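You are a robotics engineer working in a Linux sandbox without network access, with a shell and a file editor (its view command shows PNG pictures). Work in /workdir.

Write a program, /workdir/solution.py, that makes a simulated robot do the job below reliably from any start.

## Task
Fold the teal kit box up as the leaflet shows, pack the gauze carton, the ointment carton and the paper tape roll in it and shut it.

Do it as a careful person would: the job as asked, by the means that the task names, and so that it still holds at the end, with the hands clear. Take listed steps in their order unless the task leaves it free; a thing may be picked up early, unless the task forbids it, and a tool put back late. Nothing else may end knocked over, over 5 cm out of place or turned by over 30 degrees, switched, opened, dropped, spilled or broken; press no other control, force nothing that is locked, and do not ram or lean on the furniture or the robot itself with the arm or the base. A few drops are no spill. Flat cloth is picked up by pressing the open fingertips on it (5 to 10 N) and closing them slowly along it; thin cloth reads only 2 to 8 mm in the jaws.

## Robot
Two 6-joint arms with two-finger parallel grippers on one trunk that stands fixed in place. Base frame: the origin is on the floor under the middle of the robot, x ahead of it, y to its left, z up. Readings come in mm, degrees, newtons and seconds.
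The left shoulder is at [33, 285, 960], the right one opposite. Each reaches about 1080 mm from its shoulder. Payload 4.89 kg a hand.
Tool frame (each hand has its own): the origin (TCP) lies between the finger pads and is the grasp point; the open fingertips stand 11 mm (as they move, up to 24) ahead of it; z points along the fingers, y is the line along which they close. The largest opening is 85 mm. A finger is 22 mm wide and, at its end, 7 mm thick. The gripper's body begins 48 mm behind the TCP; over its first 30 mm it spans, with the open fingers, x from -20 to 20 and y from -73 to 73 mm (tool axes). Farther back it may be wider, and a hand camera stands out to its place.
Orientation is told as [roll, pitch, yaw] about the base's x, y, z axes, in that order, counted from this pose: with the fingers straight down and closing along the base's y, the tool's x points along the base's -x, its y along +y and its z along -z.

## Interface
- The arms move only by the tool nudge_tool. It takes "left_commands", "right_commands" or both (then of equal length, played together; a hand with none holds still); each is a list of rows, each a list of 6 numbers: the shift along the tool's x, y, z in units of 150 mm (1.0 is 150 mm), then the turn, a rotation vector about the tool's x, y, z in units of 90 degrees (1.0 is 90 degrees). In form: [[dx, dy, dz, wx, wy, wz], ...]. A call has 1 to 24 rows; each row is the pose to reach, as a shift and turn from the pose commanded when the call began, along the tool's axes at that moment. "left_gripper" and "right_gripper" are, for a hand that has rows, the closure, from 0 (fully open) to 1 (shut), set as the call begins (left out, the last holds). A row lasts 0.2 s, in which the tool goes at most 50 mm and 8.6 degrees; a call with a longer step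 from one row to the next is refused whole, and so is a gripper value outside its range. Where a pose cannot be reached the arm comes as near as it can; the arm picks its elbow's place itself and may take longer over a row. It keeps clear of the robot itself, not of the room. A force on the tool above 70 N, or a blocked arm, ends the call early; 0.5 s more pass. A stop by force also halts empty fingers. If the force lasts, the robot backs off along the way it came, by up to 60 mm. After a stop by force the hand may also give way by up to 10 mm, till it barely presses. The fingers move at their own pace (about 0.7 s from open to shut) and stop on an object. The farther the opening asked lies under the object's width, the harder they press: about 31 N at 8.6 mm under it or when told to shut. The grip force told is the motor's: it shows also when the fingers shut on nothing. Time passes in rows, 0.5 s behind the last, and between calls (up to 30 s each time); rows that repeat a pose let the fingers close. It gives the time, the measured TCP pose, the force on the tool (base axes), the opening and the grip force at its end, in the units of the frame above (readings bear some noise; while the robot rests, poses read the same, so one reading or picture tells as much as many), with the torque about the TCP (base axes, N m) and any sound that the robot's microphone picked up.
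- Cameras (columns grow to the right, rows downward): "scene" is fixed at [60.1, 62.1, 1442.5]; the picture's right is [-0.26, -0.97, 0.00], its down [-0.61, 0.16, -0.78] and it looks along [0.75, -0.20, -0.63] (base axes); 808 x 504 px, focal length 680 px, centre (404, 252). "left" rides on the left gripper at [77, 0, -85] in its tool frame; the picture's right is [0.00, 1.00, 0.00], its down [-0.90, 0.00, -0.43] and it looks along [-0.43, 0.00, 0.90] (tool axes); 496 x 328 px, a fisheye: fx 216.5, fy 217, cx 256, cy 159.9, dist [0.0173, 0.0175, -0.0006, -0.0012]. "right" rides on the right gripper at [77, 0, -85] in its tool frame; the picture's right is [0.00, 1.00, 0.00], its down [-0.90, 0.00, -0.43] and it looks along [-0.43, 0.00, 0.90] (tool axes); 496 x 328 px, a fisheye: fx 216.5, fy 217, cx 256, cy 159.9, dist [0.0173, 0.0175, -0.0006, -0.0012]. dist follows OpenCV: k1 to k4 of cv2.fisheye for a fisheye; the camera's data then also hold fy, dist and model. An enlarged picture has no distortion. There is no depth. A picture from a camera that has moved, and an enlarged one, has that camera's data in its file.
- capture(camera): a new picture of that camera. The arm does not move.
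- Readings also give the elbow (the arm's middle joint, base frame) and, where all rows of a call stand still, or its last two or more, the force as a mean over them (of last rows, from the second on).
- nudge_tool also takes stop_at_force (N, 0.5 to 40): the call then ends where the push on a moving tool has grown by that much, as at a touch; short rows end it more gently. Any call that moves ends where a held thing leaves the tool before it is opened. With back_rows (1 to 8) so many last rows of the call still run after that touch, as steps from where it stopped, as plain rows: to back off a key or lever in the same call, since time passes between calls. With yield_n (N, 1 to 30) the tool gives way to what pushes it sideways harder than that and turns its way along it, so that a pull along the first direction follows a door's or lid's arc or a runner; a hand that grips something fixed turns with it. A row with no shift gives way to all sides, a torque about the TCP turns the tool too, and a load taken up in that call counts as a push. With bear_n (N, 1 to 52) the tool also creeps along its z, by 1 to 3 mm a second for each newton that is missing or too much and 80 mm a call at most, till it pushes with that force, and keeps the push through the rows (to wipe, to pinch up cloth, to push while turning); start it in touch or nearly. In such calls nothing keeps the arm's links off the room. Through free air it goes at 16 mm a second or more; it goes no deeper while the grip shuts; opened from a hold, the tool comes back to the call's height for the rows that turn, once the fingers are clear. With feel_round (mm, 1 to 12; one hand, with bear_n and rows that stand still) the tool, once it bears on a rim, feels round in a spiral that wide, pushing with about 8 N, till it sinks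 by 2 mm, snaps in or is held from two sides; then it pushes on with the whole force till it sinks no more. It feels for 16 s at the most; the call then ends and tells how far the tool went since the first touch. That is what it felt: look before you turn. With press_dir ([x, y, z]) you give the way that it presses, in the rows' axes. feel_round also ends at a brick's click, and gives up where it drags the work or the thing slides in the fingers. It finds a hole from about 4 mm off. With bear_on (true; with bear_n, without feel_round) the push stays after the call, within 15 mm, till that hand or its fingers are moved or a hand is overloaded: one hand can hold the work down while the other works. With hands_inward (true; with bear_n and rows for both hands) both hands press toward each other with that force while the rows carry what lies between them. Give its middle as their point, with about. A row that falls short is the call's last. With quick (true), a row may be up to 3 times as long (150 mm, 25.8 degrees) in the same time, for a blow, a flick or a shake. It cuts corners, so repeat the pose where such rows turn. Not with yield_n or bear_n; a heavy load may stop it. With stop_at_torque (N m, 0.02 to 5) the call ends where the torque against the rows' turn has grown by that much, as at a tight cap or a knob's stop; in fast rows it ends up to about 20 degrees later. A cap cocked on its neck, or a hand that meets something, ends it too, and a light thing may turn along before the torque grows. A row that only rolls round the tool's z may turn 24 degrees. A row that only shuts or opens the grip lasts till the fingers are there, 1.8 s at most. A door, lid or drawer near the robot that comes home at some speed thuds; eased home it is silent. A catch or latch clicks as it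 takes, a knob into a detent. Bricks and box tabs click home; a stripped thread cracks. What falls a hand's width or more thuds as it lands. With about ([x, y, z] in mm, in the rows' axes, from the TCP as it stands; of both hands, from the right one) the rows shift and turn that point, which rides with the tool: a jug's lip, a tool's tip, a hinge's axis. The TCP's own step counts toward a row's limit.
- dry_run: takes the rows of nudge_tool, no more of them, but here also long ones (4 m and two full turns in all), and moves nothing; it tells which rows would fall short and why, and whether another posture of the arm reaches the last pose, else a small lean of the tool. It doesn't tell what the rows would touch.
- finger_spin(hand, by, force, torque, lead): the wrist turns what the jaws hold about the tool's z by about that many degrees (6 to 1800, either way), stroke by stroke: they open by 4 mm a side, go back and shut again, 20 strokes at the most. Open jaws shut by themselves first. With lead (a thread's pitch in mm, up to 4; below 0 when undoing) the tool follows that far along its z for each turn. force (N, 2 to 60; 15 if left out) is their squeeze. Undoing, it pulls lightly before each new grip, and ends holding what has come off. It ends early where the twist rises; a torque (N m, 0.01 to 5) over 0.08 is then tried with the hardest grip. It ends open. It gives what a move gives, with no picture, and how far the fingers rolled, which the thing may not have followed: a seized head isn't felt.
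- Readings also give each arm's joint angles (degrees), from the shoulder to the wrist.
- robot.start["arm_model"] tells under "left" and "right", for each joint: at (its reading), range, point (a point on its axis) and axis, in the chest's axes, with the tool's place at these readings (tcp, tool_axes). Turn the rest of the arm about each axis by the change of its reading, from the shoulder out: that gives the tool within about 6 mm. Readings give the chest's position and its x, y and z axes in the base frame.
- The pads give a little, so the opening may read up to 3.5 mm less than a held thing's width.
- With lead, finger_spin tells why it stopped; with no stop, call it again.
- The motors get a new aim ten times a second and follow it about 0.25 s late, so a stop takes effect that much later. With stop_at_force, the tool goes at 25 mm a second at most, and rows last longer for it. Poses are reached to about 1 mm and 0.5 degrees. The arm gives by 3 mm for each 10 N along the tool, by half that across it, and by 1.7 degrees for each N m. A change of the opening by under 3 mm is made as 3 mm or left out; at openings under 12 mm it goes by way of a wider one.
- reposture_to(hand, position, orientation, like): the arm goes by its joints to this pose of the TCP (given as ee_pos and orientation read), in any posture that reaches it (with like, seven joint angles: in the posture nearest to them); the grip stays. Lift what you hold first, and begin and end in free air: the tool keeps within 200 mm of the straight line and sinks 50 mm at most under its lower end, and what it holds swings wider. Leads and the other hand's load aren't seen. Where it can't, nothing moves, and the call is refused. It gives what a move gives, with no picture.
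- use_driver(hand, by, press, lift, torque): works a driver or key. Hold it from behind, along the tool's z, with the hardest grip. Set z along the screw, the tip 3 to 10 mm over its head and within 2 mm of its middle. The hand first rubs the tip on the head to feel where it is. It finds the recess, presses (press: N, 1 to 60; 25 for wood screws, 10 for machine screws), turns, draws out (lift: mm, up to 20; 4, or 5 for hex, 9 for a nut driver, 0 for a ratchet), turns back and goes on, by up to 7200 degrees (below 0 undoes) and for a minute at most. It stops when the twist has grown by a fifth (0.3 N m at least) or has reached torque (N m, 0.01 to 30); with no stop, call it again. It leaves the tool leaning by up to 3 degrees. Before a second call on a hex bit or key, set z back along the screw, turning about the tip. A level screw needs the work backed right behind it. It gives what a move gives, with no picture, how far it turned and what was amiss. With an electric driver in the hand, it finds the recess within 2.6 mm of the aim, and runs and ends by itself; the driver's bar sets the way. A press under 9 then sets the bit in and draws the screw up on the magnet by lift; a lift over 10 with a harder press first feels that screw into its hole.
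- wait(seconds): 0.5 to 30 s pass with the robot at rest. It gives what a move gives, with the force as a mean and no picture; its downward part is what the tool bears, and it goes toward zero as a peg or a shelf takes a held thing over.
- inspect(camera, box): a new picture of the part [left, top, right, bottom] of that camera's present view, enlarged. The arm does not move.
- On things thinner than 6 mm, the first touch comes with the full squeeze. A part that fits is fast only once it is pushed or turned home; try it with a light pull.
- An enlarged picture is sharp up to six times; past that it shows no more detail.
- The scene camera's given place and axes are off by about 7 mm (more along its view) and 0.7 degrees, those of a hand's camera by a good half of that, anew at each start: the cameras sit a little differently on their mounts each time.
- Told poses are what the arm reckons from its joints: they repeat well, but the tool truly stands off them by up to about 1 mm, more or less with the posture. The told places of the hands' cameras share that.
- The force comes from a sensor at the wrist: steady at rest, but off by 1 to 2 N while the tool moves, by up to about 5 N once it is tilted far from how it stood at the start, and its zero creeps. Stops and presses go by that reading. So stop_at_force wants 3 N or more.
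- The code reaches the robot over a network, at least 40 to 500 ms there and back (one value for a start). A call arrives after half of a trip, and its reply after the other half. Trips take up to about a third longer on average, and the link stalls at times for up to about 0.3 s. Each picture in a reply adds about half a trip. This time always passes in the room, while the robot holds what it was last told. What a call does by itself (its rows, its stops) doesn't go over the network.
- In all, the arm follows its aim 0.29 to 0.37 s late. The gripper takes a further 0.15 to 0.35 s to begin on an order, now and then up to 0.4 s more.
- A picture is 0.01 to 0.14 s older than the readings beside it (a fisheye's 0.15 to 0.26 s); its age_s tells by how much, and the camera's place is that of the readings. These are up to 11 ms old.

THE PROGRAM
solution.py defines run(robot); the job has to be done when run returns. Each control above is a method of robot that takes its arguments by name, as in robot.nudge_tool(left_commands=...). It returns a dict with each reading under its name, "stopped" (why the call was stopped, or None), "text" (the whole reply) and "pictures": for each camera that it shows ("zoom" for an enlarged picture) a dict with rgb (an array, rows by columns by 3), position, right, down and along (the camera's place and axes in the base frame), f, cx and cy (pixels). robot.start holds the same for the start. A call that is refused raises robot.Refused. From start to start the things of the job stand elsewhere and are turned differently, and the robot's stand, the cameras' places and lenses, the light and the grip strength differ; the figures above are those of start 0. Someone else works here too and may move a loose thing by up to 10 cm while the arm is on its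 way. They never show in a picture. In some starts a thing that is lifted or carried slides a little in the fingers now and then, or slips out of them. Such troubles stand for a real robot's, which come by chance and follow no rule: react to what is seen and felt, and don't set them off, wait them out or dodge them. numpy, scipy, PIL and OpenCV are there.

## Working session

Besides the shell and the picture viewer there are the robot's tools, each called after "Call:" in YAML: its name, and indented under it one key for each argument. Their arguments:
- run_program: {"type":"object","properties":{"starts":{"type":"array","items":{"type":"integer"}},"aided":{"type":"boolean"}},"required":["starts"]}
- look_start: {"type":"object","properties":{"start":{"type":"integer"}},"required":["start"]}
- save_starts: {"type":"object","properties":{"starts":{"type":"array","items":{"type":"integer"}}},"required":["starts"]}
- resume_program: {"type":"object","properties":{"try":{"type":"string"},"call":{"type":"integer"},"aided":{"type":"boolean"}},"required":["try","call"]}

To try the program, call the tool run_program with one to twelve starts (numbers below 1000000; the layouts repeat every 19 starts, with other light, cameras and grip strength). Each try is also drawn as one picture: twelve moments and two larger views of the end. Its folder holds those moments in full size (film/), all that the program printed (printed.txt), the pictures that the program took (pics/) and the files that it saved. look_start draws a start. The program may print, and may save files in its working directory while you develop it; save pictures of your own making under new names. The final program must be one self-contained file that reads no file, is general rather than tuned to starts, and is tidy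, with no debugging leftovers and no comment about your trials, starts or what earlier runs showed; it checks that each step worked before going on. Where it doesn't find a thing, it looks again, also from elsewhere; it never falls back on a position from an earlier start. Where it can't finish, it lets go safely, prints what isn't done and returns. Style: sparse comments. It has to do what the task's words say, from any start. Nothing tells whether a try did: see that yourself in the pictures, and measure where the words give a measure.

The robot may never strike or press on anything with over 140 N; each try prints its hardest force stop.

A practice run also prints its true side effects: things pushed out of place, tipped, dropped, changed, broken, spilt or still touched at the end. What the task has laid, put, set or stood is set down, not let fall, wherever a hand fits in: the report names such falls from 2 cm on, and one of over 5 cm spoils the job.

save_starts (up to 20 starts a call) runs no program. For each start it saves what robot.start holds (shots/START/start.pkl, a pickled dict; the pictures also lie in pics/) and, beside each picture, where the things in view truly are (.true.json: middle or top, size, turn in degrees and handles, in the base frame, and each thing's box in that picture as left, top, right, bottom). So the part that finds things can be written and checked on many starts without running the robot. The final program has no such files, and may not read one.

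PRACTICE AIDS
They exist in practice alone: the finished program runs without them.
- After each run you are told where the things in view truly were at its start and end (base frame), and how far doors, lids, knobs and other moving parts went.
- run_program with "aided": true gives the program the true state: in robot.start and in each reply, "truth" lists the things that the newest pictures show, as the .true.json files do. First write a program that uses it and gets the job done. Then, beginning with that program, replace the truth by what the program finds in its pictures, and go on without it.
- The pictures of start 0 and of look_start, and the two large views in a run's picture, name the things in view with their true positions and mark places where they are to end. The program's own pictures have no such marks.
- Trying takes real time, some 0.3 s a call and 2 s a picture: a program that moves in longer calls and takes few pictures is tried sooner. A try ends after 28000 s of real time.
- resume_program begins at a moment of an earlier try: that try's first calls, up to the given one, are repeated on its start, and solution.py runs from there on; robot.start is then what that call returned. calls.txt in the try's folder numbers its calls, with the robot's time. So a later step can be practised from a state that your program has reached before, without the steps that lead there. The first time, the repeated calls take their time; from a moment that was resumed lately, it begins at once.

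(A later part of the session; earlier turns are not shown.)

```bash
cd /workdir && cat sol/p8_job.py
```

```text
# ---------------------------------------------------------------- the job

# How far a crease is bent at first, and the least angle at which it should come to rest.
BENDS = {'far side': 160, 'near side': 157, 'far wing': 172, 'near wing': 169,
         'flap': 112, 'front': 90, 'top': 97, 'back': 90}
EAR_BEND = 156
ENOUGH = {'side': 84, 'ear': 87, 'front': 35, 'top': 35, 'back': 20, 'wing': 89, 'flap': 50}
SPRING = 0.6  # the share of a bend that stays after it has been held for a while
EARS = ('far front ear', 'near front ear', 'far back ear', 'near back ear')
TRAY_STEPS = ('far side', 'near side', *EARS, 'front', 'top', 'inner')
LID_STEPS = ('back', 'far wing', 'near wing', 'flap')
STEPS = (*TRAY_STEPS, *LID_STEPS, 'lid')
AT_REST = {'side': 90, 'ear': 93, 'front': 45, 'top': 50, 'inner': 97, 'back': 34, 'wing': 98, 'flap': 60, 'lid': 92}
LID_FLAT = {'back': 4, 'lid': 0}
SPRUNG = [dict(front=front, top=top, inner=share * top)
          for front in (0, 15, 28, 40, 46, 52) for top in (0, 15, 30, 40, 50, 60, 75) for share in (0.05, 0.3, 0.9)]
AJAR = [dict(back=back, lid=lid, flap=60 if lid < 85 else 87)
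        for back in range(4, 90, 7) for lid in range(1, 95, 7) if lid < back + 25]
TRAY_PLACES = {
    GAUZE: [(x, y, 2 * SKIN, yaw, 0) for x in (-38, -30) for y in (-20, -10) for yaw in range(0, 360, 90)],
    OINTMENT: [(x, y, 2 * SKIN, yaw, abs(x) / 20) for x in (-22, -8, 8, 22) for y in (44, 48) for yaw in (0, 180)],
    TAPE: [(x, y, 2 * SKIN, yaw, 40 * (x < 30 or y > 0)) for x in (-40, -15, 10, 32, 40, 48)
           for y in (-26, -18, -10, 15, 40) for yaw in range(0, 360, 30)],
}


def kind(name):
    return name.split()[-1]


def ways_for(name, angles, bend=None):
    """The ways of the working and of the helping hand for the step that folds this panel."""
    bend = bend or BENDS.get(name, EAR_BEND)
    x, y = np.sign(PANELS[name].corners[0, :2])
    if name == 'lid':
        return shut_ways(angles), guide_ways(angles)
    if name != 'back':
        angles = angles | {'back': 0, 'lid': 0}
    if name in ('top', 'inner'):
        holding = press_ways(on_card((0, 25, 0), (0, 42, 1)), swept(angles | {'top': 80}, 'front', 90))
        return top_ways(angles) if name == 'top' else roll_ways(angles), holding
    if kind(name) in ('side', 'wing'):
        y = 0 if kind(name) == 'side' else 204
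        worker = flip_ways(angles, name, bend, y)
        if x < 0 and angles[name] < 45:
            return worker, seesaw_ways(angles, name, bend, y)
        spots = (0, y, 0), (-20 * x, y, 1)
    elif kind(name) == 'ear':
        worker, spots = ear_ways(angles, name, bend), ((-10 * x, -20 * y, 0), (-35 * x, -35 * y, 1.5))
    else:
        worker = lift_ways(angles, name, bend)
        spots = ((0, 215, 0), (-10, 190, 1)) if name == 'flap' else ((10, 5 * y, 0), (0, -22 * y, 1))
    return worker, press_ways(on_card(*spots), swept(angles, name, bend))


def after(name, angle=None):
    """How the hinges that a step moves stand after it, when its panel comes to rest at this or the usual angle."""
    angle = AT_REST[kind(name)] if angle is None else angle
    pushed_back = min(0, 3.3 * (83 - angle))
    more = {'side': dict.fromkeys(family(name)[1:], pushed_back),
            'top': {'front': 50, 'inner': 2},
            'inner': dict.fromkeys(('front', 'near side', 'far side', *EARS[:2]), 90) | {'top': 83},
            'lid': {'back': 88, 'flap': 87}}
    return {name: angle} | more.get(kind(name), {})


class Job(Bench):
    def __init__(self, robot):
        super().__init__(robot)
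        self.stations, self.coming = {}, []
        self.bends = BENDS | dict.fromkeys(EARS, EAR_BEND)

    def station(self, along, direction):
        """The box's pose at a place along the table's edge, with its lid away from the robot or toward it."""
        return self.table @ frame(np.diag([1, direction, 1]), (-EDGE, along, 0))

    def direction(self, T):
        return np.sign(T[:3, 1] @ self.table[:3, 1])

    def along(self, T):
        return apply(np.linalg.inv(self.table), T[:3, 3])[1]

    def places(self):
        return np.arange(self.ends[0] + 100, self.ends[1] - 180, 22.0)

    def step_costs(self, name, angles, direction):
        """How hard a step is at and around each of the places."""
        ways, walls, places = ways_for(name, angles), self.walls()[:4], self.places()
        costs = np.full(len(places), NEVER)
        for k, along in enumerate(places):
            T = self.station(along, direction)
            low, high = np.sort(apply(np.linalg.inv(self.table) @ T, [-177 * Y, 300 * Y])[:, 1])
            if low > self.ends[0] - 50 and high < self.ends[1] - 15:
                costs[k] = choose(T, walls, *ways, keep=40)[0] + 2 * len(self.in_the_way([T]))
        if costs.min() >= NEVER:
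            raise NoWay(f'no place on the table suits the step for the {name}')
        padded = np.pad(np.minimum(costs, costs.min() + 100), 1, constant_values=costs.min() + 100)
        return np.convolve(padded, [0.3, 0.4, 0.3], 'valid') + NEVER * (costs >= NEVER)

    def plan_stations(self):
        """For each step, the place along the edge where the arms do it easily, with few moves in between."""
        places = self.places()
        moving = 14 * (places[:, None] != places) + np.abs(places[:, None] - places) / 60
        totals, angles, choices = np.abs(places - self.along(self.box.T)) / 60, Box(np.eye(4)).angles, []
        for name in STEPS:
            direction = self.direction(self.box.T) if name in TRAY_STEPS else 1
            choices.append((name, direction, (totals + moving).argmin(1)))
            totals = (totals + moving).min(1) + self.step_costs(name, angles, direction)
            angles = angles | after(name) | (LID_FLAT if name in LID_STEPS else {})
        best = totals.argmin()
        for name, direction, came_from in reversed(choices):
            self.stations[name], best = self.station(places[best], direction), came_from[best]
        stops = [self.box.T] + [self.stations[name] for name in STEPS]
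        self.coming = [T for start, goal in zip(stops, stops[1:]) if not np.allclose(start, goal)
                       for T in self.way_between(start, goal)]

    def change_station(self, name):
        """Picks another place for a step that the arms cannot do where the box is."""
        direction, away = self.direction(self.stations[name]), np.abs(self.places() - self.along(self.box.T))
        costs = self.step_costs(name, self.box.angles, direction) + away / 60 + 30 * (away < 30)
        self.stations[name] = self.station(self.places()[costs.argmin()], direction)

    def way_between(self, start, goal):
        """The box's poses from one place to another; it turns round with its lid toward the leaflet."""
        inverse, middle = np.linalg.inv(self.table), 113 * Y
        first, last = inverse @ start, inverse @ goal
        turn = wrap(heading(first[:3, 1]) - heading(last[:3, 1]) - 60) + 60
        inward = apply(inverse, self.leaflet[:3, 3])[0] + 235 + EDGE
        poses = []
        for t in np.linspace(0, 1, 8 + int(abs(turn) / 10))[1:]:
            bulge = np.sin(np.radians((1 - t) * turn)) - (1 - t) * np.sin(np.radians(turn))
            place = (1 - t) * apply(first, middle) + t * apply(last, middle) + inward * bulge * X
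            poses.append(self.table @ frame(rot((1 - t) * turn * Z) @ last[:3, :3], place) @ frame(p=-middle))
        return poses

    def room_at(self, points, poses):
        """How far points of the table stay from the flat blank at these poses."""
        blocks = [b for T in poses for b in moved_blocks(T, card({}))]
        return clearance(np.asarray(points)[:, None], np.zeros(1), blocks)

    def in_the_way(self, poses, margin=30.0):
        inside = self.lying_on('base') if self.is_rolled() else ()
        return [name for name, pose in self.seen().items() if name not in inside
                and self.room_at(apply(pose, item_balls(name)[:, :3] * [1, 1, 0]), poses).min() < 10 + margin]

    def clear_way(self, poses):
        """Sets aside the items that the box would meet at these poses."""
        for name in self.in_the_way(poses, margin=15):
            self.sight(name)
            if name in self.in_the_way(poses, margin=15):
                self.shift_item(name, self.free_places(name, poses + self.coming))

    def is_at(self, goal, across, along):
        """Whether the box is that near to this pose, across the table's edge and along it."""
        marks = [(0, -130, 0), (0, 290, 0)]
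        off = (apply(self.box.T, marks) - apply(goal, marks)) @ self.table[:3, :2]
        return (np.abs(off) < (across, along)).all()

    def slide(self, goal):
        """Brings the box to this pose, unless it is near enough."""
        if np.linalg.det(goal @ self.box.T) < 0:
            self.box = self.box.mirrored()
        if self.is_at(goal, 7, 16):
            return
        for _ in range(12):
            poses = self.way_between(self.box.T, goal)
            self.clear_way(poses)
            if self.is_rolled():
                self.carry(poses)
            else:
                self.drag(goal)
            if self.is_at(goal, 4.5, 12):
                return
        raise Failed('the box could not be slid to its place')

    def drag(self, goal):
        """Slides the blank toward this pose with a finger on its base and one on its lid."""
        distance, angle = gap(self.box.T, goal)
        share = min(1.1, 110 / max(distance, 1), 22 / max(angle, 1))
        strokes = [blend(np.eye(4), np.linalg.inv(self.box.T) @ goal, t * share) for t in np.linspace(0, 1, 6)[1:]]
        ways = []
        for y, inward in ((-40, 40), (232, -40)):
            spots = [(x, y + d, abs(x) / 15 + abs(d) / 15) for x in (0, -35, -70) for d in (0, inward)
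                     if apply(np.linalg.inv(self.table) @ self.box.T, (x, y + d, 0))[0] < -20]
            if not spots:
                raise NoWay('the blank hangs too far over the edge')
            ways.append(press_ways(on_card(*spots[:2]), card(self.box.angles), strokes=strokes))
        first, first_stages, second, second_stages = self.approach(*ways)
        stages = {first: first_stages, second: second_stages}
        depths = self.press({h: s[1][0] for h, s in stages.items()}, force=10)
        self.rig.move({h: [shifted(pose, -depths[h] * Z) for pose in s[2]] for h, s in stages.items()}, step=8, rest=2)
        self.lift_off(HANDS)
        self.update(self.box.T @ blend(np.eye(4), strokes[-1], 0.9))
        self.locate()

    def carry(self, poses):
        """Slides the tray by its front wall through these poses, or through the first of them that are in reach."""
        rig = self.rig
        for count in (len(poses), len(poses) * 2 // 3, len(poses) // 3):
            motions = [np.linalg.inv(self.box.T) @ T for T in poses[:count]]
            ways = carry_ways(motions)
            if choose(self.box.T, self.walls(), ways)[1]:
                break
        hand, (_, down, way) = self.approach(ways)
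        rig.move({hand: down}, step=14, rest=2)
        rig.grip(hand, 4)
        rig.move({hand: way}, step=12, turn=4, rest=2)
        rig.grip(hand, 35)
        self.lift_off([hand])
        self.update(self.box.T @ motions[-1])
        self.locate()

    def stands(self, name):
        angles = self.box.angles
        return angles[name] + (angles['inner'] if name == 'top' else 0) >= ENOUGH[kind(name)]

    def crease(self, name):
        """Bends a panel past its angle and holds it there, so that it springs back to where it should stand."""
        if not self.stands(name):
            self.fold(name, self.bends[name], hold=10)
            missing = AT_REST[kind(name)] - self.box.angles[name]
            if 0 < missing < 20:
                self.bends[name] = min(self.bends[name] + min(missing / SPRING, 8), 174)
        return self.stands(name)

    def raise_wall(self, name):
        if not self.stands(name):
            self.fold(name, self.bends[name])
        return self.stands(name)

    def fold(self, name, bend, hold=0):
        """One hand holds the box down while the other bends a panel and lets it go again."""
        rig, angles = self.rig, self.box.angles
        ways = ways_for(name, angles, bend)
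        worker, (_, outside, start, up, back, out), helper, stages = self.approach(*ways)
        hinges = [*after(name), 'back'] if name in LID_STEPS else list(after(name))
        guesses = [after(name, a) for a in np.arange(angles[name], AT_REST[kind(name)] + 12, 4)]
        self.doubts = hinges, SPRUNG if name in family('front') else guesses
        if ways[1].opening:
            _, down, tilted, flat, off = stages
            rig.move({helper: down}, rest=1)
            rig.move({helper: tilted, worker: outside}, turn=3, rest=1)
            rig.move({worker: start}, step=8, rest=1)
            rig.move({helper: flat}, turn=3, rest=1)
        else:
            self.press({helper: stages[1][0]}, force=20 if name in ('front', 'back') else 15)
            rig.move({worker: outside}, step=18, rest=1)
            rig.move({worker: start})
            off = stages[0]
        rig.move({worker: up}, step=6, rest=1)
        if hold:
            rig.wait(hold)
        rig.move({worker: back})
        rig.move({worker: out}, step=15)
        rig.move({helper: off}, step=15, rest=2)
        rig.trail = []
        self.update(self.box.T, after(name))
        self.locate()

    def lay_lid_flat(self):
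        """The wings and the flap can only be worked on a lid that lies on the table."""
        if self.lid_height() > 22:
            holding = press_ways(on_card((0, -10, 0), (0, 15, 1)), card(self.box.angles))
            worker, (above, down), helper, stages = self.approach(lower_ways(self.box.angles), holding)
            self.doubts = ['back', 'lid'], sweep('back', range(0, 41, 4))
            self.press({helper: stages[1][0]})
            self.rig.move({worker: [*down, shifted(down[-1], -2 * Z)]}, step=8, rest=1)
            self.rig.wait(8)
            self.rig.move({worker: above}, step=15)
            self.lift_off([helper])
            self.update(self.box.T, LID_FLAT)
            self.locate()
        return self.lid_height() < 30

    def lid_height(self):
        return apply(panel_frame('lid', self.box.angles), 204 * Y)[2]

    def roll_over(self):
        """Rolls the inner wall over the ears and presses its tabs into their slots."""
        rig = self.rig
        if not (self.stands('front') and self.stands('top')):
            self.fold_panel('front')
            self.fold_panel('top')
            self.slide(self.stations['inner'])
        if not self.is_rolled():
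            worker, (_, upright, down, out), helper, stages = self.approach(*ways_for('inner', self.box.angles))
            self.doubts = ['front'], [*SPRUNG, after('inner')]
            self.press({helper: stages[1][0]})
            rig.move({worker: upright[0]}, step=18, rest=1)
            rig.move({worker: upright}, step=6)
< truncated lines 292-322 >
...:
            raise NoWay(f'there is no free place for the {name}')
        return [(*spots[k], yaw, costs[k]) for k in np.argsort(costs)[:16] if costs[k] < NEVER
                for yaw in range(0, 360, 30)]

    def place_axes(self, in_box):
        return self.box.T if in_box else self.table

    def other_items(self, name):
        return [item_block(n, np.linalg.inv(self.box.T) @ T, 1) for n, T in self.seen().items() if n != name]

    def plan_shift(self, name, places, in_box):
        """The easiest way to take an item to one of the places: its grasp, the hand, and the two parts of the move.
        None where it cannot be grasped at all."""
        pose, walls, best, reached = self.items[name], self.walls(but=name), (NEVER, None), False
        sides, others = card(self.box.angles, WALLS), self.other_items(name)
        in_tray = self.is_rolled() and name in self.lying_on('base')
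        around = moved_blocks(np.linalg.inv(pose) @ self.box.T, [GROUND, *sides, *(others if in_tray else ())])
        around = higher_than(8, around)
        for grasp in grasps(name) if pose[2, 2] > 0.55 else ():
            cost = abs(grasp.lean) / 8
            if cost >= best[0]:
                continue
            take, put = grasp.taking(around, in_tray), grasp.putting(places, others + sides if in_box else ())
            for hand in HANDS:
                placed = taken = choose(pose, walls, take, hands=[hand])
                if taken[1]:
                    placed = choose(self.place_axes(in_box), walls[:4] if in_box else walls, put, hands=[hand])
                total, reached = cost + taken[0] + placed[0], reached or taken[1]
                if total < best[0]:
                    best = total, (grasp, hand, (take, taken[2]), (put, placed[2]))
        if reached and best[1] is None:
            raise NoWay(f'the arms cannot bring the {name} there')
        return best[1]

    def open_ways(self, name):
        """Shifts over the table by which an item meets nothing; those toward the front edge and the robot first."""
        pose, balls = self.items[name], item_balls(name)
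        blocks = self.walls(but=name) + moved_blocks(self.box.T, card(self.box.angles))
        shifts = np.array([length * rot(turn * Z)[0] for length in (50, 100) for turn in range(0, 360, 20)])
        room = np.min([clearance(apply(pose, balls[:, :3]) + share * shifts[:, None], balls[:, 3], blocks)
                       for share in (0.5, 1)], 0)
        ends = apply(np.linalg.inv(self.table), pose[:3, 3] + shifts)
        costs = (np.linalg.norm(ends - (-120, self.ends[0] + 400, 0), axis=1) / 10
                 + strain(np.minimum(room - 5, -ends[:, 0] - 45), 50))
        return [shifts[k] for k in np.argsort(costs) if costs[k] < NEVER]

    def draw_near(self, name):
        """Drags an item that cannot be grasped where it lies some way into the open."""
        rig, place = self.rig, self.items[name][:3, 3]
        T = frame(rot(heading(place - ARM_BASE * [1, np.sign(place[1]), 1]) * Z), place)
        for way in self.open_ways(name)[:12]:
            ways = pull_ways(name, way @ T[:3, :3])
            _, hand, choice, _ = choose(T, self.walls(but=name), ways)
            if hand:
                break
        else:
            raise NoWay(f'the {name} is out of reach')
        above, touch, along = (in_room(T, stage)[0] for stage in ways.make(*choice))
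        rig.travel({hand: above}, self.obstacles(), {hand: 0})
        depth = self.press({hand: touch}, force=7)[hand]
        rig.move({hand: shifted(along, -depth * Z)}, step=6, rest=1)
        self.lift_off([hand])
        self.items[name] = shifted(self.items[name], way)
        self.sight(name)

    def draw_free(self, name):
        """Drags an item by its top toward open room. One that leans slides down; one on its edge falls flat."""
        pose = np.linalg.inv(self.box.T) @ self.items[name]
        around = higher_than(12, card(self.box.angles, WALLS)) + self.other_items(name)
        middle = apply(pose, SIZES[name][2] / 2 * Z)
        skin = middle + surface(name)[0] @ pose[:3, :3].T
        top = np.max(skin[np.linalg.norm((skin - middle)[:, :2], axis=1) < 17, 2])
        ways = np.array([42 * rot(turn * Z)[0] for turn in range(0, 360, 15)])
        room = sum(np.minimum(clearance(skin + share * ways[:, None], np.zeros(1), around), 18)
                   for share in (0.2, 0.6, 1, 1.3))
        outward = apply(np.linalg.inv(self.table) @ self.box.T, middle + ways)[:, 0]
        downhill = ways @ pose[:3, 2] if pose[2, 2] > 0.2 else np.abs(ways @ pose[:3, 2])
        way = ways[np.argmax(room + 2 * downhill - np.maximum(outward + 40, 0) / 2)]
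        spots = on_card((-20, 220, 0), (-20, 185, 1)) if middle[1] < 75 else [(-20, -70.5, WALL_TOP, 0)]
        holding = press_ways(spots, around, most=30) if name in self.lying_on(*FLOORS) else None
        dragging = press_ways([(*middle[:2], top, 0)], around, most=20, strokes=[frame(p=way)])
        hand, (_, touch, along), *helper = self.approach(dragging, holding)
        if helper:
            self.press({helper[0]: helper[1][1][0]})
        self.rig.move({hand: shifted(touch[0], 5 * Z)}, step=8, rest=2)
        self.rig.rub(hand, along[0][:3, 3] - touch[0][:3, 3], force=5)
        self.lift_off([hand, *helper[:1]])
        self.take_stock(name)

    def shift_item(self, name, places, in_box=False):
        """Picks an item up and sets it down at one of the places (x, y, z, yaw, cost) of the table or the box."""
        rig = self.rig
        for attempt in range(8):
            plan = self.plan_shift(name, places, in_box)
            if plan is None:
                if in_box and attempt > 2 and self.packed(name):
                    return
                out_of_reach = self.lies_flat(name) and name not in self.lying_on(*FLOORS)
                (self.draw_near if out_of_reach else self.draw_free)(name)
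                continue
            grasp, hand, (take, taking), (put, putting) = plan
            before = self.items[name]
            rig.travel({hand: in_room(before, take.make(*taking)[0][0])}, self.obstacles(), {hand: take.opening})
            arrived = rig.target[hand]
            self.sight(name)
            if max(gap(before, self.items[name])) > 12 or max(gap(arrived, rig.target[hand])) > 1:
                continue
            before, (above, down, up) = self.items[name], put.make(*putting)
            try:
                self.take(hand, grasp, *(in_room(before, stage) for stage in take.make(*taking)[1:]))
                self.items[name] = None
                rig.travel({hand: in_room(self.place_axes(in_box), above[0])}, self.obstacles(), step=25)
                if in_box:
                    self.confirm()
                    rig.travel({hand: in_room(self.box.T, above[0])}, self.obstacles(), step=25)
                T = self.place_axes(in_box)
                self.put(hand, grasp, in_room(T, down), in_room(T, up))
            except Slipped as trouble:
                print(f'The {name} has to be taken anew: {trouble}.')
                self.items[name] = frame(p=[*rig.pose(hand)[:2, 3], self.table[2, 3]])
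                rig.load[hand] = ()
                rig.grip(hand, max(rig.opening[hand], grasp.width + 12))
                self.lift_off([hand])
                self.take_stock(name)
                continue
            except Failed:
                self.items[name], self.stale = before, True
                raise
            self.items[name] = in_room(T, frame(rot(putting[3] * Z), putting[:3]))
            self.locate()
            return self.sight(name)
        raise Failed(f'the {name} could not be moved')

    def take(self, hand, grasp, down, up):
        rig = self.rig
        rig.move({hand: down[:2]}, step=15, rest=1)
        if rig.move({hand: down[2]}, step=5, stop_at_force=6):
            if gap(rig.pose(hand), down[2])[0] > 5:
                raise Slipped('the fingers met something on their way down')
            rig.move({hand: blend(rig.pose(hand), down[1], 0.15)})
        for opening in np.arange(grasp.width + 5.5, grasp.width - 10, -GRIP_STEP):
            rig.grip(hand, opening)
            if rig.squeeze(hand) > FELT and opening < grasp.width:
                break
        if rig.width(hand) > grasp.width + 3.5:
            raise Slipped('the fingers hold something too wide')
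        rig.load[hand] = grasp.load
        rig.move({hand: up}, step=10, rest=2)
        rig.check_grip(hand)

    def put(self, hand, grasp, down, up):
        rig = self.rig
        rig.check_grip(hand)
        if not rig.move({hand: down[1]}, step=5, stop_at_force=6):
            rig.move({hand: shifted(down[2], -1.5 * Z)}, step=2.5, stop_at_force=4)
        if rig.pose(hand)[2, 3] > down[2][2, 3] + 14:
            raise Failed(f'the {grasp.name} met something on its way down')
        rig.load[hand] = ()
        rig.grip(hand, grasp.width + 8)
        rig.trail = []
        rig.move({hand: up}, step=12, rest=2)
        rig.trail = []

    def packed(self, name):
        """Whether an item lies in the tray, clear of the places that the lid's wings and flap will take."""
        if self.items[name] is None:
            return False
        middles = apply(np.linalg.inv(self.box.T) @ self.items[name], item_balls(name)[:, :3])
        return (middles - 10 > (-80, -58, -9)).all() and (middles + 10 < (80, 72, 47)).all()

    def pack(self, name):
        if self.stale or self.items[name] is None:
            self.take_stock(name)
        if not self.packed(name):
            try:
                self.shift_item(name, TRAY_PLACES[name], in_box=True)
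            except NoWay:
                self.rig.draw_back()
                lid = [(x, 190, 2 * SKIN, yaw, 0) for x in (-20, 0, 20) for yaw in range(0, 360, 30)]
                self.shift_item(name, lid, in_box=True)
        return self.packed(name)

    def shut(self):
        if not self.is_shut():
            self.swing_lid()
        return self.stays_shut()

    def swing_lid(self):
        """Swings the lid over and tucks its flap in behind the front wall."""
        rig = self.rig
        ways = ways_for('lid', self.box.angles)
        pusher, (_, under, up, over, flap_in, home, out), guide, (_, hold, leaning, upright, off) = self.approach(*ways)
        self.doubts = ['lid', 'back'], AJAR
        depth = self.press({guide: hold[0]})[guide]
        leaning, upright = ([shifted(pose, -depth * Z) for pose in stage] for stage in (leaning, upright))
        rig.move({pusher: under[0]}, step=18, rest=1)
        rig.move({pusher: under[1]})
        rig.move({pusher: up}, step=12)
        rig.move({pusher: over, guide: leaning}, rest=1)
        rig.move({pusher: flap_in, guide: upright}, step=4, turn=3, rest=1)
        rig.move({guide: off}, step=6)
        rig.move({pusher: home}, step=4, rest=2)
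        rig.move({pusher: out}, step=6, rest=2)
        rig.trail = []
        self.update(self.box.T, after('lid'))
        self.locate()

    def is_shut(self):
        return self.box.angles['back'] > 80 and self.box.angles['back'] + self.box.angles['lid'] > 175

    def stays_shut(self):
        """A lid that seems to be ajar gets a second look, from several sides."""
        if not self.is_shut():
            self.doubts = ['lid', 'back'], AJAR
            self.locate(thorough=True)
        return self.is_shut()

    def push_in(self):
        """Pushes the shut box all the way onto the table."""
        distance = self.overhang() + 25
        if distance > 15:
            hand, (_, down, way, off) = self.approach(push_ways(distance))
            self.rig.move({hand: down}, step=15, rest=1)
            self.rig.move({hand: way}, step=6, rest=1)
            self.rig.move({hand: off})
            self.lift_off([hand])
            self.update(self.box.T @ frame(p=-distance * X))
            self.doubts = ['lid'], sweep('lid', range(50, 86, 7))
            self.locate()
        return self.overhang() < 0

    def overhang(self):
        return apply(np.linalg.inv(self.table), self.box.corners(['base']))[:, 0].max()

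    def persist(self, action, *names, station=None):
        """Tries a step till it has worked. After trouble the hands draw back and the box is looked for again."""
        trouble, self.shunned = None, []
        for _ in range(6):
            try:
                self.chosen = []
                if trouble:
                    self.rig.draw_back()
                    self.locate()
                if station and isinstance(trouble, NoWay):
                    self.change_station(station)
                trouble = None
                if station:
                    self.slide(self.stations[station])
                if action(*names):
                    return
            except Failed as error:
                trouble = error
                self.shunned += self.chosen
                print(f'A step has to be done again: {error}.')
                self.note_trouble(error)
        raise trouble or Failed('it did not come out as it should')

    def note_trouble(self, error):
        pass

    def prepare(self):
        self.survey()
        self.plan_stations()
        self.persist(lambda: self.clear_way(self.coming) or True)

    def fold_panel(self, name):
        if name == 'inner':
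            self.persist(self.roll_over, station=name)
        elif name in ('front', 'top', 'back'):
            self.persist(self.raise_wall, name, station=name)
        else:
            self.persist(self.crease, name, station=name)
        if name in LID_STEPS:
            self.persist(self.lay_lid_flat)

    def put_in(self, name):
        self.persist(self.pack, name, station='lid')

    def close(self):
        for name in SIZES:
            self.sight(name)
            self.put_in(name)
        if not all(map(self.packed, SIZES)):
            raise Failed('not all items lie in the tray')
        self.persist(self.shut, station='lid')
        self.persist(self.push_in)
        if not self.stays_shut():
            raise Failed('the lid has come up again')

    def let_go(self):
        """Takes both hands well clear of the box."""
        self.rig.draw_back()
        if self.leaflet is not None:
            self.park(HANDS)


def run(robot):
    job = Job(robot)
    steps = [('finding the things', job.prepare)]
    steps += [(f'folding the {name} panel', job.fold_panel, name) for name in STEPS[:-1]]
    steps += [(f'packing the {name}', job.put_in, name) for name in SIZES]
    steps += [('shutting the box', job.close)]
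    try:
        while steps:
            _, action, *names = steps[0]
            action(*names)
            steps.pop(0)
        print('The box is folded, packed and shut.')
    except (Failed, robot.Refused) as trouble:
        print(f"Stopped: {trouble}. Not done: {', '.join(step[0] for step in steps)}.")
    try:
        job.let_go()
    except (Failed, robot.Refused) as trouble:
        print(f'The hands could not go to rest: {trouble}.')
```

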